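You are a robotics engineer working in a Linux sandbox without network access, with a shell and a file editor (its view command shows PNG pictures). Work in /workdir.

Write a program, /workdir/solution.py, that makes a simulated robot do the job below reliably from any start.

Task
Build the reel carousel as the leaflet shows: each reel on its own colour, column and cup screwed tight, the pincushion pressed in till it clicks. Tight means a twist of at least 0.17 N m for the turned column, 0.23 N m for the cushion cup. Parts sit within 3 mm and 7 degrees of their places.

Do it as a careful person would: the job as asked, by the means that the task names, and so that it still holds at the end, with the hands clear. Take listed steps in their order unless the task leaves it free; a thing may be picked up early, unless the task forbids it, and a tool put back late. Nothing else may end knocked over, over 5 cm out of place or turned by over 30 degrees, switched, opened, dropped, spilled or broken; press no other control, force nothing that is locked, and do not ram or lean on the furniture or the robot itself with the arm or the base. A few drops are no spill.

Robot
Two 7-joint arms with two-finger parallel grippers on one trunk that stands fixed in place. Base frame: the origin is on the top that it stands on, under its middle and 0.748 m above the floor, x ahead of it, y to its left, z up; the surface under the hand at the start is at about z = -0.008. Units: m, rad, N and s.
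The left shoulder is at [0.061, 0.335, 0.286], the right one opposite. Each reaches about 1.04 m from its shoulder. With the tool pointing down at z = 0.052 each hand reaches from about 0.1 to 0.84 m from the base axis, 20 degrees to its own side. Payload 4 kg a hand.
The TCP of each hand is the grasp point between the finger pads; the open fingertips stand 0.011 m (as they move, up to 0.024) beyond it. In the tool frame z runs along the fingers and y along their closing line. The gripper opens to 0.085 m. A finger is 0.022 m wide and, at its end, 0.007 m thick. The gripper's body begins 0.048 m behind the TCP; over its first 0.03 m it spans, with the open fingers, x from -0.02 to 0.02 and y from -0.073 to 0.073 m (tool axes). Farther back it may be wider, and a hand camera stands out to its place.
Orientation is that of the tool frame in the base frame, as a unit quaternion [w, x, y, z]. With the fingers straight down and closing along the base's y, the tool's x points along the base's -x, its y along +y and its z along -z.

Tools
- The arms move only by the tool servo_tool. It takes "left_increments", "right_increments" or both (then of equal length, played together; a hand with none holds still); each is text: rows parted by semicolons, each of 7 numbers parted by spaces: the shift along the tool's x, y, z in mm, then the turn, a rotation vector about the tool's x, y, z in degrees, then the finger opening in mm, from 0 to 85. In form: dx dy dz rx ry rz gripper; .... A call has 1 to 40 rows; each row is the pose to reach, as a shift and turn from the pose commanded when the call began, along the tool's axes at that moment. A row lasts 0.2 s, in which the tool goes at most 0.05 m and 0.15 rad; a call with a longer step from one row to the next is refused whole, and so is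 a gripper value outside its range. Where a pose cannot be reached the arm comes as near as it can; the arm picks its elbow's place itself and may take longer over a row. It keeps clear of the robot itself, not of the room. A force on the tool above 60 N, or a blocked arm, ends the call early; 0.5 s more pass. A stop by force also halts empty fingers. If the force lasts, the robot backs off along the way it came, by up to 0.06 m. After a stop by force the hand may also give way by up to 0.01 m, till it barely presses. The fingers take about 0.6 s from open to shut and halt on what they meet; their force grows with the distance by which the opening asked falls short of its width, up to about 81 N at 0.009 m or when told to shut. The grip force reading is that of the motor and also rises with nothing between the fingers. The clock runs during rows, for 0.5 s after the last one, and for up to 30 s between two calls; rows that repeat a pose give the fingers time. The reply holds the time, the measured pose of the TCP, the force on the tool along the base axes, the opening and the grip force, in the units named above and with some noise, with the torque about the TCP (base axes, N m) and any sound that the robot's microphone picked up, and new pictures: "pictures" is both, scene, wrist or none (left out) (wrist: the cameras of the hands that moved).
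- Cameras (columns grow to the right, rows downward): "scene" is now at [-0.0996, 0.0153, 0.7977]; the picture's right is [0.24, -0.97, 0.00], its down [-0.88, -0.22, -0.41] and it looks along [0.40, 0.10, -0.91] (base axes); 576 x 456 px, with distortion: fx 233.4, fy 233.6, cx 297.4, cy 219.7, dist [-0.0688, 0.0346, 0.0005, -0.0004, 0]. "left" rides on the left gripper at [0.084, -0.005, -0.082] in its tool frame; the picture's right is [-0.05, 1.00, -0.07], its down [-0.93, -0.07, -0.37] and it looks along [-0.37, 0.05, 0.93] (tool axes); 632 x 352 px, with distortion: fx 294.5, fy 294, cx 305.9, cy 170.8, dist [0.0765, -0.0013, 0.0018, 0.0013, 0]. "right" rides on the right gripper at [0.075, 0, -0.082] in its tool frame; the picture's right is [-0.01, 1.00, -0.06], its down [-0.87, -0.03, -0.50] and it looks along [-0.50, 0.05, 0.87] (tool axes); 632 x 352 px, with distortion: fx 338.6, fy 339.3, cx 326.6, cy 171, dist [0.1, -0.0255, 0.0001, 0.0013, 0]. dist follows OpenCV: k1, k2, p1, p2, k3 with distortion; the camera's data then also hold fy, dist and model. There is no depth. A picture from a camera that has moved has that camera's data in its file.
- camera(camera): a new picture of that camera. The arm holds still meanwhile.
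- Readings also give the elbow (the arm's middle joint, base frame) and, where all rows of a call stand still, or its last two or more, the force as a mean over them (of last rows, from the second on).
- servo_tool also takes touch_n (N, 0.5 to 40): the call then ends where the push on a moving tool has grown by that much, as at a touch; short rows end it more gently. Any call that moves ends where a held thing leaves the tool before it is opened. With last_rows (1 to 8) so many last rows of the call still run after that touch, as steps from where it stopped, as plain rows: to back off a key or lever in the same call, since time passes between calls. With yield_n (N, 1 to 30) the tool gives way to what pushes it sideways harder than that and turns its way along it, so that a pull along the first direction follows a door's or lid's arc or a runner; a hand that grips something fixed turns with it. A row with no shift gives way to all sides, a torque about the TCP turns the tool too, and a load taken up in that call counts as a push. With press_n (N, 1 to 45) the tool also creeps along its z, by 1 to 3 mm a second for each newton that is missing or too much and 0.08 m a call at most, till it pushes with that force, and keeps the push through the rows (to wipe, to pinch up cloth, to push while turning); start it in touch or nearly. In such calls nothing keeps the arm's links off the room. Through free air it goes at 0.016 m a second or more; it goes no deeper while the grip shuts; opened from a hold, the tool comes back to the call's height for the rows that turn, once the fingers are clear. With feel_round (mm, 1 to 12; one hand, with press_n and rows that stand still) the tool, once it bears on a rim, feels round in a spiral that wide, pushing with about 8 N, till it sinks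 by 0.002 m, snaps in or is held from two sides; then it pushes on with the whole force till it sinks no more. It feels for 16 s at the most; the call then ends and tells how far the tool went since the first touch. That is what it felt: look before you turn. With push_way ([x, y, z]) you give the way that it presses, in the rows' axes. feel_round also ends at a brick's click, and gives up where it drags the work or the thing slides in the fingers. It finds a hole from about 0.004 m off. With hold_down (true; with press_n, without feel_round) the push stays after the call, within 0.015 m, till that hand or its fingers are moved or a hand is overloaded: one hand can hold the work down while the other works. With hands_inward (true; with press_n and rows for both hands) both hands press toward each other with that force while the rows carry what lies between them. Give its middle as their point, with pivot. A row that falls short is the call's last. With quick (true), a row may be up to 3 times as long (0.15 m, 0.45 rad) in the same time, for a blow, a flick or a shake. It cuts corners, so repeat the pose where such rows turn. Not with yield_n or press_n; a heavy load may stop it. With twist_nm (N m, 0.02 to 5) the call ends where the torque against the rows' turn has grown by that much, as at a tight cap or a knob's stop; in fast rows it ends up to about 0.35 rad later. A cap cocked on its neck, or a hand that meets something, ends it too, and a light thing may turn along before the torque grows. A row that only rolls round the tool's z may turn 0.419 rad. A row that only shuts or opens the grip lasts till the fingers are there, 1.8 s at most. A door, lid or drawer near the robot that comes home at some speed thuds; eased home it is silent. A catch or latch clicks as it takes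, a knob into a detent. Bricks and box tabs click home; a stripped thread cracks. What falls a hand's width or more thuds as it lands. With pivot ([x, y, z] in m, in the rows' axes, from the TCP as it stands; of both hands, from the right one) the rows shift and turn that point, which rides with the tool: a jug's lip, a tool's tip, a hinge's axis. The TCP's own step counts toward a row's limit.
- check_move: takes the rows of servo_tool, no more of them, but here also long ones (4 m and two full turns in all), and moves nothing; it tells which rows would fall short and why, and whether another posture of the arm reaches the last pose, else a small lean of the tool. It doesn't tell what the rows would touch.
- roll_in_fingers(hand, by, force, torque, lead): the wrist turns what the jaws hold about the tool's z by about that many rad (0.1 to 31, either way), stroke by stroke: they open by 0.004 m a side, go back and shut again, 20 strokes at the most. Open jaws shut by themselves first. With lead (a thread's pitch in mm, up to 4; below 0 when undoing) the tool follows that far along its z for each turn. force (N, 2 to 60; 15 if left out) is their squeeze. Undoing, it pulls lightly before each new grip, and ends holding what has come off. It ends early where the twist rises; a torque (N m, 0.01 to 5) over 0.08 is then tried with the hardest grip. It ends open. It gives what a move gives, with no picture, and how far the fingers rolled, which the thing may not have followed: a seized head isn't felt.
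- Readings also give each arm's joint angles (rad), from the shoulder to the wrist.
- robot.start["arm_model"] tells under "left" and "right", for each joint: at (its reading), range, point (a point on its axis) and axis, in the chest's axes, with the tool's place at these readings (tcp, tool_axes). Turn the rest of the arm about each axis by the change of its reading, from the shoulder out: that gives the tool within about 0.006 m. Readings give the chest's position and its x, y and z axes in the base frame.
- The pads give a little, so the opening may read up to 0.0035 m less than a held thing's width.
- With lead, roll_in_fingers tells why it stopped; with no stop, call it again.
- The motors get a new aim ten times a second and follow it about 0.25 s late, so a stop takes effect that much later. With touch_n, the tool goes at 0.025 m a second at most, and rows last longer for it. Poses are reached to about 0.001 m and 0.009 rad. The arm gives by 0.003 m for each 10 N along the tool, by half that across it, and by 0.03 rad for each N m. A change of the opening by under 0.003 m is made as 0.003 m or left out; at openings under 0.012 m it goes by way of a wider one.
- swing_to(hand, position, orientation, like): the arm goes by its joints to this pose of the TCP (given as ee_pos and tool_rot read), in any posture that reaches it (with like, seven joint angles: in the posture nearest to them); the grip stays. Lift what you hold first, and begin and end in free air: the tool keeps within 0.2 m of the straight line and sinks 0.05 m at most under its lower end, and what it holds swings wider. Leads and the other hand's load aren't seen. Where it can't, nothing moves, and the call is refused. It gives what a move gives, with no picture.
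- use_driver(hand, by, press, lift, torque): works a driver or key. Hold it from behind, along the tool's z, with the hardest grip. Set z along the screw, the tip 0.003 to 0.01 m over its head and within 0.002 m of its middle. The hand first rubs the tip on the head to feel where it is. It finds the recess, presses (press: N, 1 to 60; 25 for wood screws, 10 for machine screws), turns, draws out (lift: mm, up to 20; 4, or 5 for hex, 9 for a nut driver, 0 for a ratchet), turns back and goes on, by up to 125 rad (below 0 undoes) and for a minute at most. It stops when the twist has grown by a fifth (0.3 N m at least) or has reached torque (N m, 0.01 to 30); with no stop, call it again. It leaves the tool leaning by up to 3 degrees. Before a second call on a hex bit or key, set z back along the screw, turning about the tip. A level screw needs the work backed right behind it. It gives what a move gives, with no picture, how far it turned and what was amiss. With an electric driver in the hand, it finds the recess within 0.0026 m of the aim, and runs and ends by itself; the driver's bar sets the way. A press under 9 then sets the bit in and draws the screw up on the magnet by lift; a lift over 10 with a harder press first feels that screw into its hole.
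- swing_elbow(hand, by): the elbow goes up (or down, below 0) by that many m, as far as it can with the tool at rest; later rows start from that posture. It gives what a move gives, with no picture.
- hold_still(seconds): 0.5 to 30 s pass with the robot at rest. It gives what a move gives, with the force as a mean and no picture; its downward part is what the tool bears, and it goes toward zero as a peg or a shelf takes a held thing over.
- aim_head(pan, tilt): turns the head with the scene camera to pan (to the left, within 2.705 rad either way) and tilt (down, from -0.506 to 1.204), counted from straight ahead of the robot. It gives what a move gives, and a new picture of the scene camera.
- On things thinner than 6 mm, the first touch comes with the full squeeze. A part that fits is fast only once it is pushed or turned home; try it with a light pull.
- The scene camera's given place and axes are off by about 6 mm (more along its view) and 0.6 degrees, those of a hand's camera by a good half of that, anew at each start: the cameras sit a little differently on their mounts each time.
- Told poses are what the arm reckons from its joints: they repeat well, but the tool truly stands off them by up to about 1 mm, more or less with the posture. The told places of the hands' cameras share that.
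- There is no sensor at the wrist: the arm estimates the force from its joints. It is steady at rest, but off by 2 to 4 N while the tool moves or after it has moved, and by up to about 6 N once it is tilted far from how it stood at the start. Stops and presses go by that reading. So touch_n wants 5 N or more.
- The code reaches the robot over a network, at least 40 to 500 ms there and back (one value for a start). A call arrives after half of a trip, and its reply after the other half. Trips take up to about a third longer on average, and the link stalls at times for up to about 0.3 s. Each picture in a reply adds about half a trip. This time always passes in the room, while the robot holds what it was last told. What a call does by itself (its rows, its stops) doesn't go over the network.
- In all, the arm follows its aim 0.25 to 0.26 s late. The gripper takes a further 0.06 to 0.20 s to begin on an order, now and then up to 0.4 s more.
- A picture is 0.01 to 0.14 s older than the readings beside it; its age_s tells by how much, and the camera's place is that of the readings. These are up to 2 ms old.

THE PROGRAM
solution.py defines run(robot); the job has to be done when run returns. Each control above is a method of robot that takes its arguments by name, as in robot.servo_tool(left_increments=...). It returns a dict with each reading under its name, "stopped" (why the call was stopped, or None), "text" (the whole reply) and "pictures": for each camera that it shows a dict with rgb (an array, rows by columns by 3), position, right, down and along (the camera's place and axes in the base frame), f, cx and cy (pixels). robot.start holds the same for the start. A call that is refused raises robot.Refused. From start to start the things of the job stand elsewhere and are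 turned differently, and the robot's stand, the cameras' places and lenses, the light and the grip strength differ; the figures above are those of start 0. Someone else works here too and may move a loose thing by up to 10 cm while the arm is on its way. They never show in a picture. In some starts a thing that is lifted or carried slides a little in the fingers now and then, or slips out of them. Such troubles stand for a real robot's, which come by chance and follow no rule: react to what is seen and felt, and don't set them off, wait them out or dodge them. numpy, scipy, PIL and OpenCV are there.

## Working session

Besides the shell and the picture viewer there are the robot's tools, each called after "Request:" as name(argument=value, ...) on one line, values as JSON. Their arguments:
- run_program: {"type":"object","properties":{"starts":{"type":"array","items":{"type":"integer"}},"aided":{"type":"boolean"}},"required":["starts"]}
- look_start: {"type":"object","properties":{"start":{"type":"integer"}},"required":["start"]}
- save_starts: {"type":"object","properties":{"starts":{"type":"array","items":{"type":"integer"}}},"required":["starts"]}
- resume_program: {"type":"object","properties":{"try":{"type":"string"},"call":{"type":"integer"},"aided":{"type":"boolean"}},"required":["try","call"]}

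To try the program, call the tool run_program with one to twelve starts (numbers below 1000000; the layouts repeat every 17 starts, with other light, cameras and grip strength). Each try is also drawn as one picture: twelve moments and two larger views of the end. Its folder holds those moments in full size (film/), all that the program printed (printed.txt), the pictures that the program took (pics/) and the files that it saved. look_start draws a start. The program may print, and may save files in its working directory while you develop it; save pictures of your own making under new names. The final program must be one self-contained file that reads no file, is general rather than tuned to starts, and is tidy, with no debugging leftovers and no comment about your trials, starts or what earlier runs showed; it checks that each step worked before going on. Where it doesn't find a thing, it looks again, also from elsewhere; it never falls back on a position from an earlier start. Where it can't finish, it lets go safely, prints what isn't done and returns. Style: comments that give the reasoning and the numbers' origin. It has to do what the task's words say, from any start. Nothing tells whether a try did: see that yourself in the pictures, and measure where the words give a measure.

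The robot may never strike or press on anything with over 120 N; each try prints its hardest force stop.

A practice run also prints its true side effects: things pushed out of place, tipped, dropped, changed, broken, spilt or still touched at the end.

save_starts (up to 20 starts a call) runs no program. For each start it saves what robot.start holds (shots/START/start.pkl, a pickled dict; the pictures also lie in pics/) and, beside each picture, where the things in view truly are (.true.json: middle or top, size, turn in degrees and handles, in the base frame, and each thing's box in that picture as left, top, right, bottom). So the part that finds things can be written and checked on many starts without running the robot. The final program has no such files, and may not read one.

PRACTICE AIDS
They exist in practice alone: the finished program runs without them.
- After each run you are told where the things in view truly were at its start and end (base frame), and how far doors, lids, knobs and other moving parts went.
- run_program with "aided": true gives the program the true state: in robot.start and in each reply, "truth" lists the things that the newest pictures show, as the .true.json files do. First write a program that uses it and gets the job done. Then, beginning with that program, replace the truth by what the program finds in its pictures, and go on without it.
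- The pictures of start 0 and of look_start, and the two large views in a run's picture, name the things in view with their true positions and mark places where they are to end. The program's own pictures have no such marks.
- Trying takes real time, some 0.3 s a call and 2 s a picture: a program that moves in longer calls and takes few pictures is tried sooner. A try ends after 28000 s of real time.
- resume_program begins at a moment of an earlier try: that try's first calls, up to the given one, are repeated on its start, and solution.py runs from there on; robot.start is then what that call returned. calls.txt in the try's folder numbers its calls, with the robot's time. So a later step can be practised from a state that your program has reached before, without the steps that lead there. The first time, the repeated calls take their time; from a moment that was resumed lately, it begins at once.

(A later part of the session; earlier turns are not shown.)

```bash
cd /workdir; cat dev/src/e_fit.py dev/src/f_find.py
```

```text
# ---------------------------------------------------------------- measuring by outlines

def hidden(points, eye, cylinders):
    """Which points have one of the cylinders between them and the eye."""
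    axis, radius, half = cylinders[:, 3:6], cylinders[:, 6], cylinders[:, 7]
    start, ray = points[:, None] - cylinders[:, :3], (eye - points)[:, None]
    height, climb = (start * axis).sum(-1), (ray * axis).sum(-1) + 1e-12
    start, ray = start - height[..., None] * axis, ray - climb[..., None] * axis
    ends = np.clip([(-half - height) / climb, (half - height) / climb], 0, 1)
    first, last = ends.min(0), ends.max(0)
    nearest = np.clip(-(start * ray).sum(-1) / ((ray * ray).sum(-1) + 1e-12), first, last)
    return ((norm(start + nearest[..., None] * ray) < radius) & (first < last)).any(1)


def in_sight(view, part, points, screens):
    """Which of these points on a part's near side are not covered by anything."""
    world = part.world(points)
    return ((norm(world - view.at) < view.sample(view.depth, view.project(world), cv2.INTER_NEAREST))
            & ~hidden(world, view.at, cylinders_of(screens))
            & ~hidden(points, part.local(view.at), part.kind.core))


def edges_seen_from(kind, eye):
    """Points and tangents of the rims, the flanks' contours and the marks that face the eye."""
    points, tangents = [], []

    def ring(centre, radius, shown):
        angles = around(int(np.clip(2.5 * radius, 14, 90)))
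        angles = angles[shown(level(angles))]
        points.append(centre + radius * level(angles))
        tangents.append(level(angles + np.pi / 2))

    def line(start, end):
        points.append(np.linspace(start, end, int(norm(end - start) / 4))[1:-1])
        tangents.append(np.tile(unit(end - start), (len(points[-1]), 1)))

    for x, corners, normals in kind.solids:
        offset = eye - [x, 0, 0]
        # A face is turned to the eye where its outward direction d has n_r * (d . eye) > limit.
        limits = normals[:, 0] * corners[1:, 0] - normals[:, 1] * (offset[2] - corners[1:, 1])
        for k, (radius, z) in enumerate(corners[1:-1]):
            def shown(out):
                below, above = (normals[j, 0] * (out @ offset) > limits[j] for j in (k, k + 1))
                return below | above if normals[k] @ normals[k + 1] < 0.6 else below ^ above
            ring(np.array([x, 0, z]), radius, shown)
        for low, high, normal, limit in zip(corners, corners[1:], normals, limits):
            if abs(limit) < normal[0] * norm(offset[:2]):
                count = int(norm(high - low) / 2.5) + 1
                radii, zs = (low + (high - low) * (np.arange(count)[:, None] + 0.5) / count).T
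                for side in (-1, 1):
                    out = level(bearing(offset) + side * np.arccos(limit / normal[0] / norm(offset[:2])))
                    points.append([x, 0, 0] + radii[:, None] * out + zs[:, None] * UP)
                    tangents.append(np.tile(normal[0] * UP - normal[1] * out, (count, 1)))
    for x, y, radius, z in kind.marks:
        if (eye[2] > z) == (z > 0):
            ring(np.array([x, y, z]), radius, lambda out: slice(None))
    for start, end in zip(kind.frame, np.roll(kind.frame, 1, 0)):
        line(start, end)
        if (eye - start) @ np.cross(UP, end - start) > 0:
            line(start * [1, 1, 0], end * [1, 1, 0])
            line(start, start * [1, 1, 0])
            line(end, end * [1, 1, 0])
    return np.vstack(points), np.vstack(tangents)


class Outline:
    """The edges of a part that one view should show, as points in the part's own frame."""

    def __init__(self, view, part, screens=()):
        points, tangents = edges_seen_from(part.kind, part.local(view.at))
        whole = (~hidden(points, part.local(view.at), part.kind.core)).sum()
        seen = in_sight(view, part, points, screens)
        self.view, self.points, self.share = view, points[seen], seen.sum() / max(whole, 1)
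        self.pixels = view.project(part.world(self.points))
        along = unit(view.project(part.world(self.points + 0.1 * tangents[seen])) - self.pixels)
        self.normals = along[:, ::-1] * [1, -1]

    def match(self, pixels=None):
        """1 where the picture has an edge of the right direction all along, 0 by chance."""
        x, y = self.normals.T
        grain = self.view.sample(self.view.grain, self.pixels if pixels is None else pixels)
        return (grain * np.c_[x * x - y * y, 2 * x * y]).sum((-1, -2)) / max(len(x), 1)

    def snap(self, reach):
        """Finds the edge across each point, within about reach pixels, and how sure it is."""
        steps = np.arange(-reach - 1, reach + 1.01, 0.25)
        values = self.view.sample(self.view.image, self.pixels[:, None]
                                  + steps[:, None] * self.normals[:, None], cv2.INTER_CUBIC)
        slope, steps = norm(values[:, 4:] - values[:, :-4]), steps[2:-2]
        peaks = (slope[:, 1:-1] >= slope[:, :-2]) & (slope[:, 1:-1] > slope[:, 2:])
        best = (peaks * slope[:, 1:-1] * np.exp(-(steps[1:-1] / reach) ** 2)).argmax(1)
        rows = np.arange(len(best))
        before, top, after = (slope[rows, best + k] for k in range(3))
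        offsets = steps[best + 1] + 0.125 * (after - before) / np.maximum(2 * top - before - after, 1e-3)
        self.weights = peaks[rows, best] * top / np.hypot(top, 3 * self.view.noise)
        self.found = self.pixels + np.clip(offsets, -9, 9)[:, None] * self.normals

    def misfit(self, part):
        apart = self.view.project(part.world(self.points)) - self.found
        return (apart * self.normals).sum(1) * self.weights


def adjust(views, build, count, screens=(), reaches=(3, 2, 1.5)):
    """Least squares on the edges. build makes the part from count unknowns, each of which
    is zero give or take one."""
    unknowns = np.zeros(count)
    for reach in reaches:
        outlines = [Outline(view, build(unknowns), screens) for view in views]
        for outline in outlines:
            outline.snap(reach)

        def misfit(values):
            part = build(values)
            return np.concatenate([outline.misfit(part) for outline in outlines])

        start, now = misfit(unknowns), np.zeros(count)
        slopes = np.column_stack([(misfit(unknowns + step) - start) / 0.01 for step in 0.01 * np.eye(count)])
        for _ in range(6):
            # Edges are good to about half a pixel; one far off belongs to something else.
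            weights = 1 / (1 + ((start + slopes @ now) / (reach / 4)) ** 2) / 0.5**2
            now = -np.linalg.solve(slopes.T * weights @ slopes + np.eye(count),
                                   slopes.T * weights @ start + unknowns)
        unknowns = unknowns + now
    return build(unknowns)


def fit(view, part, freedom, screens=()):
    """The part moved onto its edges. Each row of freedom is a likely shift and turn."""
    def build(unknowns):
        change = unknowns @ freedom
        return part.moved(change[:3], turn_by(change[3:]))

    return adjust([view], build, len(freedom), screens)


def slide(view, part, shifts, screens=(), doubts=0):
    """The part shifted to where its outline matches best, and that match less the doubt
    that goes with the shift."""
    outline = Outline(view, part, screens)
    matches = outline.match(view.project(np.float32(part.world(outline.points) + shifts[:, None]))) - doubts
    return part.moved(shifts[matches.argmax()]), matches.max()


def best_of(results):
    return max(results, key=lambda result: result[1])


def disc_of(radius, step, axes=np.eye(3)[:2]):
    """A grid of shifts in the plane of two axes."""
    count = int(radius / step)
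    grid = step * (np.indices((2 * count + 1,) * 2).reshape(2, -1).T - count)
    return grid[norm(grid) <= radius] @ axes


def spread(shifts, way, lengths):
    """Each of the shifts with each of these lengths (mm) along a way."""
    return (shifts[:, None] + np.outer(lengths, way) * MM).reshape(-1, 3)


def calibrate(sightings):
    """The base and each camera's correction, from each one's (view, base as fitted there) pairs.

    The hands' poses are known, so views from different sides and distances tell apart a
    camera's place on its hand, the base's place and the kit's size.
    """
    outlines = [[Outline(view, base) for view, base in pairs] for pairs in sightings]
    for outline in sum(outlines, []):
        outline.snap(1.5)
    first = max(sightings, key=len)[0][1]
    # A camera's data are off by about 4 mm (more along its view) and 0.4 degrees, and in each
    # view the arm stands up to 1 mm off where it reckons to be.
    likely = np.array([0.003, 0.003, 0.006] + [0.006] * 3 + [0.0005] * 3 * max(map(len, outlines)))

    def build(unknowns):
        base = Part(BASE, first.foot + 0.03 * unknowns[:3], turn_z(first.yaw + 0.1 * unknowns[3]),
                    first.size * (1 + 0.08 * unknowns[4]))
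        return base, unknowns[5:].reshape(len(outlines), -1) * likely

    def misfit(unknowns):
        base, errors = build(unknowns)
        rows = [unknowns]
        for own, error in zip(outlines, errors):
            for outline, shift in zip(own, error[6:].reshape(-1, 3)):
                outline.view.correct(error[:6])
                # An edge point counts as good to a pixel, and for less the farther off it is.
                rows.append(np.arcsinh(2 * outline.misfit(base.moved(shift))) / 2)
        return np.concatenate(rows)

    base, errors = build(least_squares(misfit, np.zeros(5 + len(likely) * len(outlines))).x)
    return base, errors[:, :6]


# ---------------------------------------------------------------- finding

# Ranges of log(red / green), log(blue / green) and log(lightness), all less the table's.
MATERIALS = {"wood": [(0.2, 0.56), (-1.2, -0.13), (-0.95, 0.8)],
             "brown": [(0.16, 0.7), (-0.42, 0.08), (-2.5, -0.5)],
             "red": [(0.52, 2.5), (-0.05, 0.7), (-1.5, 0.3)],
             "steel": [(0.055, 0.26), (-0.1, 0.3), (-0.75, 0.9)]}
# Threads in the same terms; a painted disc is about twice as far from grey.
GREY = np.array([0.14, 0.02])
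THREADS = {"red": (0.62, -0.05, -0.75), "blue": (0.03, 0.34, -0.7), "green": (-0.13, -0.24, -0.75),
           "white": (0.14, 0.01, -0.05), "purple": (0.32, 0.29, -0.7), "black": (0.13, 0.01, -0.9)}
# Rows of likely shift and turn for a part that stands on a known level.
ON_LEVEL = np.diag([0.004, 0.004, 0, 0, 0, 0.1])[[0, 1, 5]]


def likeness(view, material):
    """For each pixel, 0 to 1: how much it looks like the material. Thread has any colour."""
    if material == "thread":
        return np.float32(1 - view.table)
    low, high = np.array(MATERIALS[material]).T
    inside = np.minimum(view.colour - low, high - view.colour) / [0.06, 0.08, 0.25]
    return np.float32(np.clip(inside.min(-1) + 0.5, 0, 1))


def stances(kind, size, fallen):
    """For each way that the part can stand or lie, that stance in all turns that matter."""
    if kind is HOLDER:
        return [[resting(kind, size, 0, yaw / 2) for yaw in around(45)]]
    return [[resting(kind, size, tilt, yaw) for yaw in around(36 if tilt and len(kind.blobs) > 1 else 1)]
            for tilt in kind.tilts[:None if fallen else 1]]


def blob_spots(part):
    """The material, points that should show it and points round them that should not."""
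    material, blobs = part.kind.material, part.kind.blobs
    if len(blobs) == 1 and not part.plumb:
        half = part.kind.height / 2
        blobs = np.array([(0, half, (half + part.kind.radius) / 2)])
        material = "thread" if part.kind is REEL else material
    centres = part.world(np.c_[blobs[:, 0], 0 * blobs[:, 0], blobs[:, 1]])[:, None]
    radii = blobs[:, 2, None, None] * part.size
    spokes = level(around(12 if len(blobs) == 1 else 6) + bearing(part.axes[:, 1]))
    inside = (centres + np.maximum(0.6 * radii, radii - 5 * MM) * spokes).reshape(-1, 3)
    outside = (centres + (radii + 6 * MM) * spokes).reshape(-1, 3)
    beyond = (norm((outside - centres)[..., :2]) > radii[:, 0] + 5 * MM).all(0)
    return material, inside, outside[beyond]


def bareness(view, part):
    """For each of the part's blobs, the share of it where the picture shows the table."""
    spots = view.project(blob_spots(part)[1])
    return view.sample(view.table, spots).reshape(len(part.kind.blobs), -1).mean(1)


def candidates(view, models, places, unclaimed):
    """The places and turns at which the picture's colours suit the part best."""
    shade = likeness(view, blob_spots(models[0])[0]) * unclaimed
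    # Round a part there is little but table, and above all no more of its own material.
    clutter = 0.55 * shade + np.float32(0.25) * (unclaimed > view.table)

    def shown(spots, shifts, image=shade):
        return view.sample(image, view.project(np.float32(spots + shifts[:, None]))).mean(1)

    if len(models) > 1:
        middle = blob_spots(models[0])[1].mean(0) * UP
        places = places[shown(middle + 2 * MM * level(around(3)), places) > 0.5]
    scores = np.zeros((len(models), len(places)))
    for score, model in zip(scores, models):
        _, inside, outside = blob_spots(model)
        score[:] = shown(inside, places)
        likely = score > 0.55
        score[likely] -= shown(outside, places[likely], clutter)
        score[likely] *= shown(outside, places[likely], view.table) > 0.2
    found = []
    while len(found) < 8 and scores.max(initial=0) > 0.55:
        turn, place = np.unravel_index(scores.argmax(), scores.shape)
        found.append((models[turn].moved(places[place]), scores[turn, place]))
        scores[:, norm(places - places[place]) < max(models[0].kind.radius, 15) * MM] = 0
    return found


def settle(view, part, radius, turns=(0,), screens=()):
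    """The part moved, on its level, onto the best outline within radius and among turns."""
    step = max(norm(part.middle - view.at) / view.lens["f"], radius / 12)
    shifts = disc_of(max(radius, 2 * step), step)
    best = best_of(slide(view, part.turned(turn), shifts, screens) for turn in turns)[0]
    if part.kind is SHELF:
        best = turn_to_pegs(view, fit(view, best, ON_LEVEL, screens), screens)
    return fit(view, best, ON_LEVEL, screens)


def turn_to_pegs(view, shelf, screens):
    """The shelf turned so that its dark pegs lie on the darkest spots of their circle."""
    turns = around(120)
    points = shelf.world(PEGS[0] * level(turns) + 13 * UP)
    pixels = view.project(points)
    shown = view.shows(pixels) & ~hidden(points, view.at, cylinders_of(screens))
    light = view.sample(view.light, pixels)
    darkness = shown * (np.average(light, weights=shown + 1e-6) - light)
    darkness = ndimage.gaussian_filter1d(darkness, 2, mode="wrap").reshape(2, -1).sum(0)
    return max((shelf.spun(turns[darkness.argmax()] + more) for more in np.arange(-0.2, 0.21, 0.02)),
               key=lambda spun: Outline(view, spun, screens).match())


def unknown_turns(part):
    """The turns that a part's colours leave open."""
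    if part.kind is BASE:
        return around(12) / 6
    if part.kind is HOLDER:
        return [-0.03, 0, 0.03]
    if part.plumb:
        return [0]
    if part.kind in (COLUMN, DOWEL):
        return [half + turn for half in (0, np.pi) for turn in (-0.14, -0.07, 0, 0.07, 0.14)]
    return around(24)


def detect(view, kind, size, places, screens=(), fallen=False):
    """(part, outline match, colour score) for whatever looks like this kind at these places."""
    found, unclaimed = [], view.clear.copy()
    for other in screens:
        view.cover(other.balls()[:, :3], unclaimed)
    for models in stances(kind, size, fallen):
        for guess, score in candidates(view, models, places, unclaimed):
            doubt = 0.004 + size * (0.1 * kind.height + 0.2 * kind.blobs[:, 0].max())
            part = settle(view, guess, doubt, unknown_turns(guess), screens)
            outline = Outline(view, part, screens)
            # The holder also matches a slot or two off, but then one end is over bare table.
            if outline.share > 0.75 and not (kind is HOLDER and bareness(view, part).max() > 0.4):
                found.append((part, outline.match(), score))
    return found


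def thread_colours(view, reel, screens=()):
    """Samples of the thread on the side of a reel that faces the camera."""
    out = np.tile(level(around(24)), (5, 1))
    points = 15.3 * out + np.repeat([9, 15, 21, 27, 33], 24)[:, None] * UP
    points = points[(unit(reel.local(view.at) - points) * out).sum(1) > 0.25]
    return view.sample(view.colour, view.project(reel.world(points[in_sight(view, reel, points, screens)])))


def disc_colours(view, base, screens=()):
    """The six discs' colours, brought to the threads' paler scale; nan for one that is hidden.

    They are taken near the rims, which stand out from under the reels.
    """
    colours = np.full((len(HOLES), 3), np.nan)
    for colour, hole in zip(colours, HOLES):
        points = hole + 18 * level(around(24)) + 22 * UP
        points = points[in_sight(view, base, points, screens)]
        if len(points) > 4:
            colour[:] = np.median(view.sample(view.colour, view.project(base.world(points))), 0)
    return np.c_[GREY + (colours[:, :2] - GREY) * 0.43, colours[:, 2] - 0.35]


def unlikeness(colours, names):
    """A table of how far each colour is from each of these threads'."""
    apart = (np.array(colours)[:, None] - [THREADS[name] for name in names]) / [0.1, 0.1, 0.3]
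    return (apart**2).sum(-1)


def name_colours(colours, names):
    """For each colour a different one of these threads' names."""
    return [names[k] for k in linear_sum_assignment(unlikeness(colours, names))[1]]


def stands_apart(part, known):
    return cylinder_gap(np.r_[part.middle, 0][None], cylinders_of(known)) > 2 * MM


def new_edges(view, known):
    """The picture's edge directions as complex numbers, without those of the known parts."""
    fresh = view.clear.copy()
    for part in known:
        outline = Outline(view, part, [other for other in known if other is not part])
        along = 3 * outline.normals[:, ::-1] * [1, -1]
        strokes = np.stack([outline.pixels - along, outline.pixels + along], 1)
        # The holder's model has dowels in all slots, but those count as parts of their own.
        strokes = strokes[outline.points[:, 2] <= part.kind.height]
        cv2.polylines(fresh, np.int32(strokes.round()), False, 0, 2)
    return (view.grain[..., 0] + 1j * view.grain[..., 1]) * fresh


def guess_poses(view, kind, size, anchors, known):
    """The part in every attitude near each anchor, wherever new edges suit it best."""
    # A dowel or a reel is the same either way up. The steps move a part's ends by 3 mm.
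    last = {DOWEL: 90, REEL: 90, SHELF: 60}.get(kind, 180)
    models = [resting(kind, size, tilt, yaw) for tilt in np.radians(np.arange(0, last + 1, 15))
              for yaw in around(int(kind.height * np.sin(tilt)) + 1)]
    border, guesses = 70, []
    edges = np.pad(new_edges(view, known), border)
    for anchor in anchors:
        pixel = (anchor - view.at) @ view.axes[:, 2] / view.lens["f"]
        steps = np.int32(disc_of(min(0.042 / pixel, border), 2, np.eye(2)))
        for model in models:
            part = model.moved(anchor - model.middle)
            outline = Outline(view, part)
            if outline.share > 0.6:
                some = slice(0, None, len(outline.points) // 48 + 1)
                spots = np.int32(outline.pixels[some].round()) + border
                found = edges.take((steps @ [1, edges.shape[1]])[:, None] + spots @ [1, edges.shape[1]])
                matches = (found @ np.complex64(outline.normals[some] @ [1, -1j]) ** 2).real / len(spots)
                guesses.append((part.moved(view.axes[:, :2] @ steps[matches.argmax()] * pixel), matches.max()))
    return [part for part, _ in sorted(guesses, key=lambda guess: -guess[1])[:200]]


def triangulate(views, guesses, known, floor):
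    """The pose that suits two views best, from guesses made in the first, and its match."""
    edges = [new_edges(view, known) for view in views]

    def agreement(part):
        matches, (material, spots, _) = [], blob_spots(part)
        for view, fresh in zip(views, edges):
            outline = Outline(view, part, known)
            found = fresh[tuple(np.int32(outline.pixels.round()).T[::-1])]
            match = (found @ (outline.normals @ [1, -1j]) ** 2).real / max(len(found), 1)
            matches.append(match * min(outline.share / 0.5, 1))
        # Edges alone are often matched by chance, or by things that are not of the kit.
        alike = np.mean([view.sample(likeness(view, material), view.project(spots)) for view in views])
        possible = stands_apart(part, known) and part.bottom > floor - 6 * MM
        return min(matches) * min(alike / 0.5, 1) * possible

    def at_its_depth(part):
        ray = unit(part.middle - views[0].at)
        across = unit(np.cross(ray, views[1].at - views[0].at))
        shifts = spread(np.outer([-1.5, 0, 1.5], across) * MM, ray, np.arange(-42, 43, 1.5))
        return slide(views[1], part, shifts)[0]

    def fitted(part):
        def build(unknowns):
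            return part.moved(0.006 * unknowns[:3], turn_by(part.axes[:, :2] @ unknowns[3:] * 0.2))

        return adjust(views, build, 5, known, (4, 3, 2, 1.5))

    parts = [fitted(part) for part in sorted(map(at_its_depth, guesses), key=agreement)[-12:]]
    return best_of([(part, agreement(part)) for part in parts] + [(None, 0)])


def come_to_rest(part, known, floor):
    """The part with its least sure measures, tilt and height, set right by what it rests on."""
    # The pincushion's dome looks much the same over 20 degrees either way.
    vague = np.where(part.kind.tilts == 0, 0.4, 0.12) if part.kind is CUSHION else 0.12
    for tilt in part.kind.tilts[abs(part.kind.tilts - part.tilt) < vague]:
        across = level(bearing(part.axis) + np.pi / 2)
        part = part.moved(np.zeros(3), turn_by(across * (tilt - part.tilt)))
    tops = [row[2] + row[7] for row in cylinders_of(known) if norm((part.middle - row[:3])[:2]) < row[6]]
    sink = min(part.bottom - np.r_[floor, tops], key=abs)
    return part.moved(-sink * UP) if abs(sink) < 4 * MM else part


def dowels_in(holder):
    return [Part(DOWEL, holder.point(x, 0, 6), np.eye(3), holder.size) for x in SLOTS]
```

```bash
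cd /workdir; cat dev/src/g_room.py dev/src/h_arm.py; sed -n 283,290p dev/src/i_eyes.py
```

```text
# ---------------------------------------------------------------- the room

class Room:
    """Walls, and whatever stands on the table without being a known part of the kit.

    A sight line that ends on bare table is empty, so each picture carves free space out of
    a stack of level grids.
    """

    CELL = 0.005
    LOW = np.array([-0.25, -1.3])
    SHAPE = (250, 540)
    # Floors of the layers; the last value is above the leaflets, the tallest things here.
    LEVELS = np.array([0, 0.02, 0.04, 0.065, 0.09, 0.12, 0.16, 0.2, 0.25, 0.3])
    CARVED = 7

    def __init__(self):
        self.cells = np.float32(self.LOW + self.CELL * np.moveaxis(np.indices(self.SHAPE), 0, -1))
        self.free = np.zeros((len(self.LEVELS) - 1,) + self.SHAPE, bool)
        self.unexplained = np.ones(self.SHAPE, np.uint8)
        self.floor = -0.005
        self.walls, self.top, self.distances = [], None, None

    def carve(self, view, reach, erode):
        table = cv2.erode(view.table, np.ones((erode, erode), np.uint8))
        box = self.index(view.at[:2] + np.array([[-reach, -reach], [reach, reach]]))
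        window = slice(*box[0]), slice(*box[1])
        cells = self.cells[window]
        for free, height in zip(self.free, self.LEVELS[:self.CARVED]):
            points = np.dstack([cells, np.full(cells.shape[:2], self.floor + height, np.float32)])
            free[window] |= view.sample(table, view.project(points)) > 0

    def index(self, points):
        index = np.int32((points[..., :2] - self.LOW) / self.CELL + 0.5)
        return tuple(np.moveaxis(np.clip(index, 0, np.subtract(self.SHAPE, 1)), -1, 0))

    def find_walls(self):
        """The table's front edge gives its axes; walls stand along its other edges."""
        seen = ndimage.binary_opening(self.free[0], np.ones((7, 7)))
        labels = ndimage.label(seen)[0]
        large = np.bincount(labels.ravel()) * self.CELL**2 > 0.008
        points = self.cells[seen & large[labels]]
        hull = cv2.approxPolyDP(cv2.convexHull(points), 0.008, True)[:, 0]
        edges = np.roll(hull, -1, 0) - hull
        middles = hull + edges / 2
        at_front = (middles[:, 0] < 0.25) & (middles[:, 0] > self.LOW[0] + 0.02)
        edge = edges[(np.abs(edges[:, 1]) * at_front).argmax()]
        along = unit(edge) * np.sign(edge[1])
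        back = np.array([along[1], -along[0]])
        self.walls = [(way, (points @ way).max()) for way in (along, -along, back)]
        self.top = self.cells @ back > (points @ back).min()
        for way, limit in self.walls:
            self.top &= self.cells @ way < limit

    def widen(self, points):
        """A wall's shadow makes it seem nearer than it is; a part that lies there sets that right."""
        self.walls = [(way, max(limit, (points[:, :2] @ way).max())) for way, limit in self.walls]

    def explain(self, middle, radius):
        """Notes that a known thing, and its shadow, hides the table here."""
        row, column = self.index(middle)
        cv2.circle(self.unexplained, (int(column), int(row)), int((radius + 0.016) / self.CELL), 0, -1)

    def rebuild(self):
        """Works out the distance to foreign things in each layer."""
        taken = ndimage.binary_opening(self.top & ~self.free[0] & self.unexplained, np.ones((4, 4)))
        # What hides the table right up to the back is a leaflet; it rises by 1.4 in 1.
        bare = ndimage.binary_opening(self.top & ~taken, np.ones((4, 4)))
        hidden = np.cumsum(bare[::-1], 0)[::-1] == 0
        ramp = 1.5 * self.CELL * np.cumsum(hidden & self.top, 0)
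        # Its upper corners, like the windmill's sails, stand out beyond the footprint.
        ramp = np.maximum(ramp, ndimage.maximum_filter1d(ramp, 15, 1) - 0.06)
        things = taken & ~hidden
        apart = cv2.distanceTransform(np.uint8(~things), cv2.DIST_L2, 3) * self.CELL
        self.distances = []
        for layer, (free, height) in enumerate(zip(self.free, self.LEVELS)):
            full = ramp > height
            if layer < self.CARVED:
                full |= apart <= min(height, 0.04)
            outside, inside = (cv2.distanceTransform(np.uint8(cells), cv2.DIST_L2, 5)
                               for cells in (free | ~full, full & ~free))
            self.distances.append(outside - inside)
        self.distances = np.stack(self.distances, -1) * self.CELL

    def wall_gap(self, balls):
        return min((limit - balls[:, :2] @ way - balls[:, 3]).min() for way, limit in self.walls)

    def thing_gap(self, balls):
        above = balls[:, 2:3] - self.floor - self.LEVELS[1:]
        return (corner_gap(self.distances[self.index(balls)], above) - balls[:, 3:]).min()


# ---------------------------------------------------------------- moving

class Link:
    """The robot and its newest readings."""

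    def __init__(self, robot):
        self.robot, self.readings, self.clicks = robot, robot.start, 0

    def call(self, control, **arguments):
        try:
            reply = getattr(self.robot, control)(**arguments)
        except self.robot.Refused as refusal:
            raise Trouble(f"{control} was refused: {refusal}") from None
        self.clicks += any(sound in str(reply.get("heard")) for sound in ("snap", "click"))
        if "left_ee_pos" in reply:
            self.readings = reply
        return reply


class Arm:
    """One arm: its readings, its camera's calibration and what it holds."""

    # A little under a row's limits, as rows count from the commanded pose, not the measured one.
    ROW_SHIFT, ROW_TURN = 0.044, 0.135

    def __init__(self, link, hand):
        self.link, self.hand = link, hand
        self.opening = min(self.width, WIDE_OPEN)
        self.correction = np.zeros(6)
        picture = link.robot.start["pictures"][hand]
        self.lens_at = (picture["position"] - self.at) @ self.axes
        self.lens_axes = self.axes.T @ np.c_[picture["right"], picture["down"], picture["along"]]
        # A camera's exposure is fixed; if it is far too bright, the other hand has to look instead.
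        self.dazzled = (picture["rgb"].max(-1) > WHITE).mean() > 0.2
        self.load, self.bumps = None, []

    def reading(self, name):
        return np.array(self.link.readings[f"{self.hand}_{name}"])

    @property
    def at(self):
        return self.reading("ee_pos")

    @property
    def axes(self):
        return Rotation.from_quat(np.roll(self.reading("tool_rot"), -1)).as_matrix()

    @property
    def width(self):
        return float(self.reading("width"))

    @property
    def pose(self):
        x, y, z = self.axes.T
        return Pose(self.at, np.arctan2(y[0], -y[1]), np.arctan2(-x[2], -z[2]))

    def balls(self):
        elbow, wrist = self.reading("elbow"), self.pose.wrist
        return np.vstack([stand_balls(self.hand), rod(SHOULDER[self.hand], elbow, 0.06, 10),
                          rod(elbow, wrist, 0.055, 8),
                          placed(hand_balls(min(self.width, WIDE_OPEN)), self.at, self.axes)])

    def rows(self, rows, **options):
        """Plays rows of shift and rotation vector in the tool's axes, at the present opening."""
        text = ";".join(" ".join(f"{value:.3f}" for value in
                                 (*np.divide(row[:3], MM), *np.degrees(row[3:]), self.opening / MM))
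                        for row in rows)
        reply = self.link.call("servo_tool", **{f"{self.hand}_increments": text}, **options)
        for line in reply["text"].splitlines():
            if "out of reach" in line:
                raise Trouble(line)
        return reply

    def play(self, poses, rest=0, **options):
        """Goes through poses that lie a row apart; returns why it was stopped, or None."""
        poses = list(poses) + [poses[-1]] * rest
        for first in range(0, len(poses), 40):
            at, axes = self.at, self.axes
            rows = [np.r_[(pose.at - at) @ axes, Rotation.from_matrix(axes.T @ pose.axes).as_rotvec()]
                    for pose in poses[first:first + 40]]
            stopped = self.rows(rows, **options)["stopped"]
            if stopped:
                return stopped
        return None

    def straight(self, goal, step=ROW_SHIFT, **options):
        start = self.pose
        turn, tip = wrap(goal.heading - start.heading), goal.lean - start.lean
        count = int(max(norm(goal.at - start.at) / step, np.hypot(turn, tip) / self.ROW_TURN)) + 1
        return self.play([Pose(start.at + (goal.at - start.at) * f, start.heading + turn * f,
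                               start.lean + tip * f) for f in np.arange(1, count + 1) / count],
                         **options)

    def roll(self, angle, lead=0.0, step=0.4, rest=0, **options):
        """Turns about the tool's z, clockwise as seen from the wrist, sinking by lead a turn."""
        turns = np.r_[np.linspace(0, angle, int(abs(angle) / step) + 2)[1:], [angle] * rest]
        return self.rows([(0, 0, lead * turn / (2 * np.pi), 0, 0, turn) for turn in turns],
                         **options)["stopped"]

    def grip(self, opening, rise=0.0):
        self.opening = float(np.clip(opening, 0, WIDE_OPEN))
        self.rows([(*rise * UP @ self.axes, 0, 0, 0)])

    def polar(self, pose):
        """The wrist's distance and bearing from the shoulder, the height, the roll and the lean.

        The roll is the heading counted from the arm's own bearing, so between two such poses
        the wrist never has to go through the end of its range.
        """
        reach = pose.wrist - SHOULDER[self.hand]
        return np.array([norm(reach[:2]), bearing(reach), pose.at[2],
                         wrap(pose.heading - bearing(reach)), pose.lean])

    def sweep(self, start, goal):
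        """Poses a row apart between two polar ones, with the wrist on an arc round the shoulder."""
        def plain(radius, swing, height, roll, lean):
            at = radius * level(swing) - WRIST_TO_TCP * np.sin(lean) * level(swing + roll)
            return Pose(np.r_[(SHOULDER[self.hand] + at)[:2], height], swing + roll, lean)

        count = 1
        while True:
            poses = [plain(*values) for values in np.linspace(start, goal, count + 1)]
            excess = max(max(norm(b.at - a.at) / self.ROW_SHIFT,
                             np.hypot(b.heading - a.heading, b.lean - a.lean) / self.ROW_TURN)
                         for a, b in zip(poses, poses[1:]))
            if excess <= 1:
                return poses[1:] if excess > 0.02 else []
            count = max(count + 1, int(count * excess))


class Mover:
    """Plans and makes the arms' moves through free air."""

    ROOMY = 0.022

    def __init__(self, link, room, parts):
        self.link, self.room, self.parts = link, room, parts
        self.arms = {hand: Arm(link, hand) for hand in SIDE}
        self.dice = np.random.default_rng(0)

    def other(self, arm):
        return next(other for other in self.arms.values() if other is not arm)

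    def rest_pose(self, arm):
        """High over the other arm's work, and swung outward as far as the wall allows."""
        for swing in np.radians(np.arange(75, -40, -10)) * SIDE[arm.hand]:
            at = SHOULDER[arm.hand] * [1, 1, 0] + 0.38 * level(swing) + 0.46 * UP
            pose = Pose(at, swing, 0.0)
            if self.room.wall_gap(placed(hand_balls(WIDE_OPEN), at, pose.axes)) > 0.04:
                break
        return pose

    def gauge(self, arm, opening, load=None, skip=(), alone=False):
        """A function that gives the arm's gaps at a pose: to the end of its reach, to walls, to
        foreign things, to parts, to the robot, to the table and to where it has bumped.

        The other arm is taken to be at rest, or where it is if this one moves alone.
        """
        other = self.other(arm)
        if alone:
            body = other.balls()
        else:
            rest = self.rest_pose(other)
            elbow = posture(other.hand, rest).elbow
            body = np.vstack([stand_balls(other.hand), rod(SHOULDER[other.hand], elbow, 0.06, 10),
                              rod(elbow, rest.wrist, 0.055, 8), rod(rest.wrist, rest.at, 0.08, 6)])
        body = np.vstack([body, MAST])
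        stand = stand_balls(arm.hand)
        own = hand_balls(opening)
        own = np.vstack([own, load.balls()]) if load else own
        cylinders = cylinders_of(part for part in self.parts if part not in skip)
        # The fingertips and the load may come right down to the table; the rest may not.
        bulky = own[:, 3] > 0.01

        def gaps(pose):
            elbow, slack, _ = posture(arm.hand, pose)
            if slack < 0:
                return np.r_[slack / 4 - 0.005, np.ones(6)]
            hand = placed(own, pose.at, pose.axes)
            upper = rod(SHOULDER[arm.hand], elbow, 0.05, 9)
            whole = np.vstack([hand, upper[3:], rod(elbow, pose.wrist, 0.06, 6)])
            # What no picture has shown to be empty is only likely to be in the way.
            foreign = self.room.thing_gap(whole) + 0.004
            return np.array([slack / 4 - 0.005, self.room.wall_gap(whole), max(foreign, 0.3 * foreign),
                             cylinder_gap(hand, cylinders),
                             min(gap(whole, body), gap(hand, np.vstack([stand, upper]))),
                             (hand[bulky, 2] - hand[bulky, 3]).min() - self.room.floor,
                             min((norm(pose.at - bump) - 0.04 for bump in arm.bumps), default=1)])

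        return gaps

    def route(self, arm, goal, gauge):
        """Up, across and down; if no height leaves room, the two corners are moved by trial."""
        ends = np.array([arm.polar(arm.pose), arm.polar(goal)])
        tight = [(gauge(pose), pose.at) for pose in (arm.pose, goal)]

        def spare(pose):
            # Near its ends a route cannot be roomier than the ends are themselves.
            wanted = self.ROOMY
            for gaps, at in tight:
                if norm((pose.at - at)[:2]) < 0.12:
                    wanted = np.minimum(wanted, gaps - 0.002 + 0.15 * norm((pose.at - at)[:2]))
            # At -1, no more than a sixth of the wanted gap is left.
            return ((gauge(pose) - wanted) / np.maximum(wanted / 1.2, 0.004)).min()

        # 0.16 m takes the fingers over any loose part, also one that has been moved unseen.
        usual = min(ends[:, 2].max(), 0.16)
        heights = np.r_[np.arange(usual, 0.48, 0.035), np.arange(usual, ends[:, 2].min() - 0.035, -0.035)[1:]]
        best, best_corners, most = None, ends, -np.inf
        for trial in range(400):
            if trial < len(heights):
                corners = ends.copy()
                corners[:, 2] = np.maximum(ends[:, 2], heights[trial])
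            else:
                between = ends[0] + (ends[1] - ends[0]) * np.sort(self.dice.random((2, 1)), 0)
                corners = self.dice.normal(best_corners if trial % 2 else between + [0, 0, 0.05, 0, 0],
                                           self.dice.random((2, 1)) * [0.1, 0.25, 0.1, 0.7, 0.3])
            stops, least = [ends[0], *corners, ends[1]], np.inf
            # The arm lags by about a row, so it waits that long at a corner in order not to cut it.
            legs = [arm.sweep(a, b) for a, b in zip(stops, stops[1:])]
            poses = [pose for leg in legs for pose in leg + leg[-1:]]
            for k in self.dice.permutation(len(poses)):
                least = min(least, spare(poses[k]))
                if least < most:
                    break
            if least >= 0:
                return poses or [goal]
            if least > most:
                best, best_corners, most = poses, corners, least
        if most < -1:
            raise NoWay(f"the {arm.hand} hand finds no free way")
        return best

    def follow(self, arm, goal, alone):
        """The plans count on the elbow being up, but the arm lets it drift out by up to 0.03 m
        a row. So the nearer a wall is, the more often the elbow is checked and set right."""
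        def leeway(elbow):
            return self.room.wall_gap(np.r_[elbow, 0.055][None])

        gauge = self.gauge(arm, max(arm.opening, min(arm.width, WIDE_OPEN)), arm.load, alone=alone)
        poses = [arm.pose] + self.route(arm, goal, gauge)
        elbows, done = [posture(arm.hand, pose).elbow for pose in poses], 0
        while True:
            elbow = arm.reading("elbow")
            drift = leeway(elbows[done]) - leeway(elbow)
            if drift > max(0.015, leeway(elbow) - 0.05) or norm(elbows[done] - elbow) > 0.16:
                self.square_up(arm)
                drift = 0
            if done + 1 == len(poses):
                return
            leg = next((k for k, ahead in enumerate(elbows[done + 2:], 1)
                        if leeway(ahead) < min(drift + 0.03 * (k + 1), UPPER_ARM)), len(poses) - done - 1)
            stopped = arm.play(poses[done + 1:done + 1 + leg])
            done += leg
            if stopped:
                if "left the tool" not in stopped:
                    self.back_off(arm, poses)
                raise Trouble(f"the {arm.hand} hand was stopped on its way: {stopped}")

    def back_off(self, arm, poses):
        """Goes a little way back from something unseen; later routes keep away from the spot."""
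        reached = np.argmin([norm(pose.at - arm.at) + 0.1 * norm(pose.axes - arm.axes).sum() for pose in poses])
        arm.bumps.append(poses[min(reached + 1, len(poses) - 1)].at)
        arm.straight(poses[max(reached - 2, 0)], 15 * MM)

    def square_up(self, arm):
        """Brings the joints to the elbow-up posture, in steps so that the hand all but stands.

        If they are wound up against each other, that would swing the arm wide; then the
        elbow is only raised.
        """
        now, (elbow, _, goal) = arm.reading("joint angles"), posture(arm.hand, arm.pose)
        apart, upright = abs(goal - now), abs(goal[1]) < 0.1
        pose = {"position": arm.at.tolist(), "orientation": arm.reading("tool_rot").tolist()}
        with suppress(Trouble):
            if apart[3 if upright else 0:].max() > np.pi / 2:
                self.link.call("swing_elbow", hand=arm.hand, by=float(elbow[2] - arm.reading("elbow")[2] + 0.02))
                return
            for joints in np.linspace(now, goal, int(apart.max() / 0.5) + 2)[1:]:
                self.link.call("swing_to", hand=arm.hand, like=joints.tolist(), **pose)

    def unwind_shoulder(self, arm, alone):
        """Joints 1 and 3 can wind up against each other when the upper arm passes upright.

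        Only with the upper arm upright again can they be turned back.
        """
        side, swing, joints = SIDE[arm.hand], arm.polar(arm.pose)[1], posture(arm.hand, arm.pose).joints
        if joints[1] > 0.07 and abs(arm.reading("joint angles")[0] - joints[0]) > np.pi / 2:
            swing = side * np.clip(side * swing, -1, side * self.rest_pose(arm).heading)
            upright = SHOULDER[arm.hand] * [1, 1, 0] + 0.316 * level(swing) + 0.36 * UP
            self.follow(arm, Pose(upright, swing, 0.0), alone)
            self.square_up(arm)

    def travel(self, arm, goal, alone=False):
        if not alone:
            self.park(self.other(arm))
        self.unwind_shoulder(arm, alone)
        self.follow(arm, goal, alone)

    def leave_start(self):
        """Brings the arms to rest from the start, where a wrist may be near its roll's end."""
        for arm in sorted(self.arms.values(), key=lambda arm: -arm.at[1] * SIDE[arm.hand]):
            roll, pose = arm.reading("joint angles")[6], arm.pose
            excess = SIDE[arm.hand] * (roll - np.clip(roll, -1.5, 1.5))
            if excess * arm.polar(pose)[3] > 0:
                arm.straight(pose._replace(heading=pose.heading + excess))
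            self.park(arm)

    def park(self, arm):
        rest = self.rest_pose(arm)
        if norm(arm.at - rest.at) > 0.06:
            self.travel(arm, rest, alone=True)


                    anchors.append(point)
            guesses = guess_poses(view, kind, self.base.size, anchors, self.parts)
            slots = [dowel for holder in self.loose(HOLDER) for dowel in dowels_in(holder) if kind is DOWEL]
            guesses += [slide(view, seat, spread(disc_of(0.002, MM), UP, range(16)), self.parts)[0]
                        for seat in seats + slots]
            sightings.append((view, guesses))
            results = [triangulate([first, second], guesses, self.parts, self.room.floor)
                       for (first, guesses), (second, _) in permutations(sightings, 2) if view in (first, second)]
```

```bash
cd /workdir; cat dev/src/*.py > solution.py; cat dev/lg.sh; dev/lg.sh 035_222 505 560 190
```

```text
#!/bin/bash
# lg.sh 017_1 from to [width]
awk -v a=$2 -v b=$3 '/^  #[0-9]+/{n=substr($1,2)+0} n>=a && n<=b' /workdir/runs/${1/_/_start}/log.txt | sed "s/ {'stopped.*//; s/ {'the left.*//; s/ {'the right.*//; s/stopped in row/stop/; s/ (\(left\|right\) hand)//; s/Mz \S* //" | cut -c1-${4:-170}
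  #505 t938 l n6 {'press_n': 10} [318.9 344.2 179.4] h0.00 l0.41 F [-2.2, -1.1, 3.0] w44.5/0 g62 e0.08 L0.37 q0.4,-0.6,0.2 
  #506 t939 l n1  [318.9 343.9 180.6] h0.00 l0.41 F [-1.3, -0.7, 0.6] w56.8/57 g0 e0.08 L0.37 q0.4,-0.6,0.2 
  #507 t941 l n5  [318.5 343.6 227.7] h0.00 l0.41 F [-1.3, -0.5, -0.2] w56.8/57 g0 e0.07 L0.40 q0.4,-0.6,0.2 
== finish #507 t941 pincushion[314. 344. 160.]
  #508 picture left
  base [0. 0. 0.] dyaw0.000 yaw8.0 share0.05 m0.75  err[-0.6 -0.2 -0.6] tilt0 carousel
  seated pincushion felt [0.2 0.4 0.1] ('seen', [1.3, -0.1, 0.8], 'yaw-0.005', 'share0.83 m0.80')  
  #509 t943 l n5  [313.5 343.7 231.3] h0.01 l-0.00 F [-0.8, -0.4, -0.3] w0.0/0 g44 e0.00 L0.53 q-0.0,-0.6,-0.0 
  #510 t944 l n1  [313.5 343.6 231.2] h0.01 l0.00 F [-0.8, -0.2, -0.3] w0.0/0 g45 e0.00 L0.53 q-0.0,-0.6,-0.0 
  #511 t946 l n13 {'touch_n': 6} [313.9 344.1 201.6] h0.00 l-0.00 F [-1.2, -0.4, 3.0] w0.0/0 g45 e0.01 L0.52 q0.0,-0.6,0.0 stop 12: TOUCH
  #512 t948 l n4 {'press_n': 20} [313.7 344.3 200.2] h0.00 l-0.00 F [-4.6, 0.0, 19.6] w0.0/0 g53 e0.01 L0.52 q0.0,-0.6,0.0 heard: snap
  #513 t950 l n8 {'press_n': 43} [314.7 344.2 200.1] h0.00 l-0.00 F [-10.7, 0.2, 44.0] w0.0/0 g52 e0.02 L0.51 q0.0,-0.6,0.0 
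  #514 t951 l n4  [313.7 344.6 216. ] h0.00 l-0.00 F [-0.7, -0.8, -1.0] w0.0/0 g45 e0.01 L0.52 q0.0,-0.6,0.0 
  #515 t952 l n3  [313.1 344.  231.5] h-0.00 l-0.00 F [-0.4, -0.3, -0.7] w57.1/57 g0 e0.00 L0.53 q-0.0,-0.6,-0.0 
   pushed -0.4 clicks 1
== pick #515 t952 thimble
  grasp thimble[111. 240.   5.] right h3.14 l-0.40 cpu0.3
  #516 t956 l n14  [159.4 697.  459.6] h1.31 l0.01 F [0.0, -1.9, 0.2] w57.1/57 g0 e0.01 L0.46 q0.2,0.0,0.0 
  #517 t963 r n26  [ 520.  -191.6  347.7] h1.44 l-0.19 F [-0.8, 0.1, 0.8] w29.6/30 g0 e0.01 L0.42 q0.4,-0.0,-0.2 
  #518 t968 r n19  [115.5 241.5  73.1] h3.14 l-0.41 F [-0.7, -0.4, -0.2] w29.6/30 g0 e0.11 L0.35 q1.0,-0.6,0.1 
  #519 picture right
  confirm [0.1 0.4 0. ] m0.64  err[-0.5 -0.7 -0.4] tilt0 steel
  #520 t969 r n1  [118.1 240.2  56.2] h3.14 l-0.40 F [-1.7, 0.2, -0.1] w29.6/30 g0 e0.11 L0.35 q1.0,-0.6,0.1 
  #521 t971 r n7 {'touch_n': 8} [115.7 240.6  22.1] h-3.14 l-0.40 F [-1.2, 1.3, 0.0] w29.6/30 g0 e0.11 L0.35 q1.1,-0.6,0.1 
  #522 t972 r n1  [117.9 240.4  22.6] h3.14 l-0.40 F [-1.9, 1.0, -0.3] w29.6/30 g0 e0.11 L0.35 q1.1,-0.6,0.1 
  #523 t973 r n1  [117.9 240.3  22.5] h3.14 l-0.40 F [-1.9, 1.0, -0.3] w18.4/0 g63 e0.11 L0.35 q1.1,-0.6,0.1 
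  #524 t974 r n4  [117.9 239.6  70.8] h3.14 l-0.40 F [-1.4, 0.7, -0.1] w18.4/0 g63 e0.11 L0.35 q1.0,-0.6,0.1 
== deliver #524 t974
  #525 t981 r n29  [294.1 302.5 169.8] h1.05 l-0.40 F [-0.3, -0.4, 0.1] w18.0/0 g62 e0.02 L0.49 q0.7,0.2,-0.1 
  #526 picture right
  load d [-3.5  0.  -0.7] foot [-9.   0.  28.8] tilt0.000 share0.47 m0.43 m0 -0.11  err[-1.5 -3.  -2.8] tilt28 steel cpu0.0
  base [0. 0. 0.] dyaw0.000 yaw8.0 share0.06 m0.88  err[-1.6 -0.2 -0.6] tilt0 carousel
  #527 t982 r n1  [297.9 304.3 165. ] h1.05 l-0.40 F [-1.2, -1.8, 1.3] w18.0/0 g62 e0.02 L0.49 q0.7,0.2,-0.1 
  #528 t983 r n1  [295.8 304.2 159.3] h1.04 l-0.40 F [-0.8, -2.0, 1.1] w18.0/0 g63 e0.03 L0.49 q0.7,0.2,-0.1 
  #529 t985 r n10 {'touch_n': 5} [295.3 304.6 156.2] h1.04 l-0.40 F [-1.1, -0.8, 2.3] w18.0/0 g63 e0.03 L0.49 q0.7,0.2,-0.1 stop 5: TOUCH
  #530 t986 r n6 {'press_n': 6} [295.4 304.8 156.1] h1.04 l-0.40 F [-1.6, -2.2, 5.8] w18.0/0 g63 e0.03 L0.49 q0.7,0.2,-0.1 
!! TROUBLE #530 in deliver: the thimble did not go in
  #531 t988 r n5  [295.4 304.1 207.8] h1.04 l-0.40 F [-1.6, -0.8, -1.0] w18.0/0 g62 e0.02 L0.49 q0.7,0.2,-0.1 
Trying again: the thimble did not go in.
== deliver #531 t988
  #532 t989 r n3  [297.3 305.  172.3] h1.31 l-0.40 F [-0.4, -2.0, -0.1] w18.0/0 g63 e0.00 L0.45 q0.7,0.0,-0.1 
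  #533 picture right
  load d [-0.1  0.  -0. ] foot [-9.1  0.  28.8] tilt0.000 share0.49 m0.35 m0 0.33  err[-0.9 -3.2 -3.3] tilt28 steel cpu0.0
  base [0. 0. 0.] dyaw0.000 yaw8.0 share0.10 m0.91  err[-1.6 -0.2 -0.6] tilt0 carousel
  #534 t990 r n1  [297.3 303.4 163.8] h1.31 l-0.40 F [-1.3, -1.8, 0.8] w18.0/0 g62 e0.00 L0.45 q0.7,0.0,-0.1 
  #535 t991 r n1  [296.4 304.6 159.8] h1.31 l-0.40 F [-0.4, -0.9, 2.4] w18.0/0 g63 e0.00 L0.45 q0.7,0.0,-0.1 
  #536 t993 r n11 {'touch_n': 5} [297.5 304.3 156.1] h1.31 l-0.39 F [-0.1, -1.2, 1.5] w18.0/0 g63 e0.00 L0.45 q0.7,0.0,-0.1 stop 6: TOUCH
  #537 t994 r n6 {'press_n': 6} [297.7 304.7 156. ] h1.31 l-0.40 F [-0.8, -3.2, 6.2] w18.0/0 g62 e0.00 L0.45 q0.7,0.0,-0.1 
!! TROUBLE #537 in deliver: the thimble did not go in
  #538 t996 r n5  [297.  304.4 207.4] h1.31 l-0.39 F [0.8, -0.7, 0.2] w18.0/0 g63 e0.00 L0.46 q0.7,0.0,-0.1 
Trying again: the thimble did not go in.
== deliver #538 t996
== put_down #538 t996 thimble[450.  50.   5.]
  #539 t1004 r n18  [447.6  51.1 179.8] h-0.26 l-0.40 F [0.8, 0.8, 1.3] w18.0/0 g62 e0.09 L0.50 q0.6,0.6,-0.0 
  #540 t1006 r n4  [447.6  50.7  53.3] h-0.26 l-0.40 F [0.4, -0.8, 1.2] w18.0/0 g63 e0.11 L0.47 q0.8,0.6,-0.1 
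  #541 picture right
  load d [0. 0. 0.] foot [-9.1  0.  28.8] tilt0.000 share0.45 m0.16 m0 0.16  err[-3.8 -0.  -3.3] tilt28 steel cpu0.0
  base [0. 0. 0.] dyaw0.000 yaw8.0 share0.00 m0.00  err[-1.6 -0.2 -0.6] tilt0 carousel
  #542 t1007 r n3  [447.6  50.7  32.3] h-0.26 l-0.40 F [0.9, -0.4, 0.7] w18.0/0 g63 e0.11 L0.47 q0.9,0.6,-0.1 
  #543 t1009 r n11 {'touch_n': 5} [447.4  50.6  23.9] h-0.27 l-0.40 F [0.3, 0.3, 2.3] w18.0/0 g63 e0.11 L0.47 q0.9,0.6,-0.1 stop 9: TOUCH
  #544 t1010 r n1  [447.4  50.6  23.8] h-0.27 l-0.40 F [0.5, 0.3, 1.7] w29.9/30 g0 e0.11 L0.47 q0.9,0.6,-0.1 
  #545 t1012 r n5  [448.   51.4  72.1] h-0.27 l-0.40 F [1.2, 0.9, -0.5] w29.9/30 g0 e0.11 L0.48 q0.8,0.6,-0.1 
== pick #545 t1012 thimble
  #546 t1014 r n7  [364.7  55.5 157.5] h-0.23 l-0.70 F [2.4, -1.1, 1.3] w85.3/85 g0 e0.17 L0.64 q0.8,0.9,0.2 
  #547 swing_to {'hand': 'right', 'like': [1.6159042961555028, 0.6864133154062535, 0.4685, 1.8392553067583717, 0.5420984182357039, 0.7912642689505603, -1.8663689594569592], 'position': [0.36
  #548 swing_to {'hand': 'right', 'like': [1.3208085923110058, 0.6048266308125071, 0.0, 1.8265106135167433, 0.9251968364714078, 0.9415285379011207, -2.2037379189139186], 'position': [0.3647,
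  #549 picture right
  #550 t1022 r n18  [433.3  -0.6 227.5] h-1.72 l0.35 F [-1.3, -0.2, 1.7] w85.3/85 g0 e0.00 L0.44 q0.4,0.1,-0.4 
  #551 t1024 r n4  [431.5  -0.8 113.6] h-1.73 l0.35 F [-1.2, -1.2, 1.4] w85.3/85 g0 e0.01 L0.37 q0.5,-0.0,-0.5 
  #552 picture right
  tri thimble[462.  46.   5.] err[-1.3 -0.9 -0.5] tilt0 steel 0.59
  tri thimble[462.  46.   5.] err[-1.2 -0.9 -0.2] tilt0 steel 0.61
  examine thimble[450.  50.   5.] -> thimble[462.  46.   5.] t0  err[-1.2 -0.9 -0.4] tilt0 steel cpu13.7
  grasp thimble[462.  46.   5.] left h0.79 l-0.00 cpu0.6
  #553 t1044 r n25  [ 157.6 -696.7  460. ] h-1.31 l-0.00 F [0.8, 0.4, 0.2] w85.3/85 g0 e0.03 L0.53 q0.2,0.6,-0.1 
  #554 t1047 l n13  [493.  426.2 329.4] h1.01 l0.00 F [-0.7, 2.0, 1.4] w29.9/30 g0 e0.04 L0.40 q0.3,-0.3,0.1 
  #555 t1050 l n12  [462.8  45.4 190.2] h0.79 l-0.00 F [-1.1, -0.6, -0.4] w29.9/30 g0 e0.07 L0.32 q0.6,-0.4,0.3 
  #556 t1051 l n4  [461.3  46.6  67. ] h0.79 l0.00 F [-1.2, 0.3, 1.2] w29.9/30 g0 e0.07 L0.27 q0.8,-0.4,0.4 
  #557 picture left
!! TROUBLE #557 in confirm: the thimble is not where it was
  #558 t1053 l n2  [461.2  46.   90.7] h0.79 l-0.00 F [-1.4, -0.2, -0.6] w29.9/30 g0 e0.07 L0.28 q0.7,-0.4,0.3 
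Trying again: the thimble is not where it was.
== pick #558 t1053 thimble
  #559 t1055 l n6  [456.6  90.  174.4] h0.87 l0.00 F [-1.2, -0.6, 0.9] w85.3/85 g0 e0.07 L0.32 q0.5,-0.4,0.3 
  #560 picture left
  base [0. 0. 0.] dyaw0.000 yaw8.0 share0.00 m0.00  err[-1.6 -0.2 -0.6] tilt0 carousel
  notice + ['thimble[463.  47.   5.] err[ 0.2  0.3 -0.4] tilt0 steel'] - [] cpu0.3
  rummage thimble [450.  50.   5.] ['thimble[463.  47.   5.] err[ 0.2  0.3 -0.4] tilt0 steel'] cpu0.4
```

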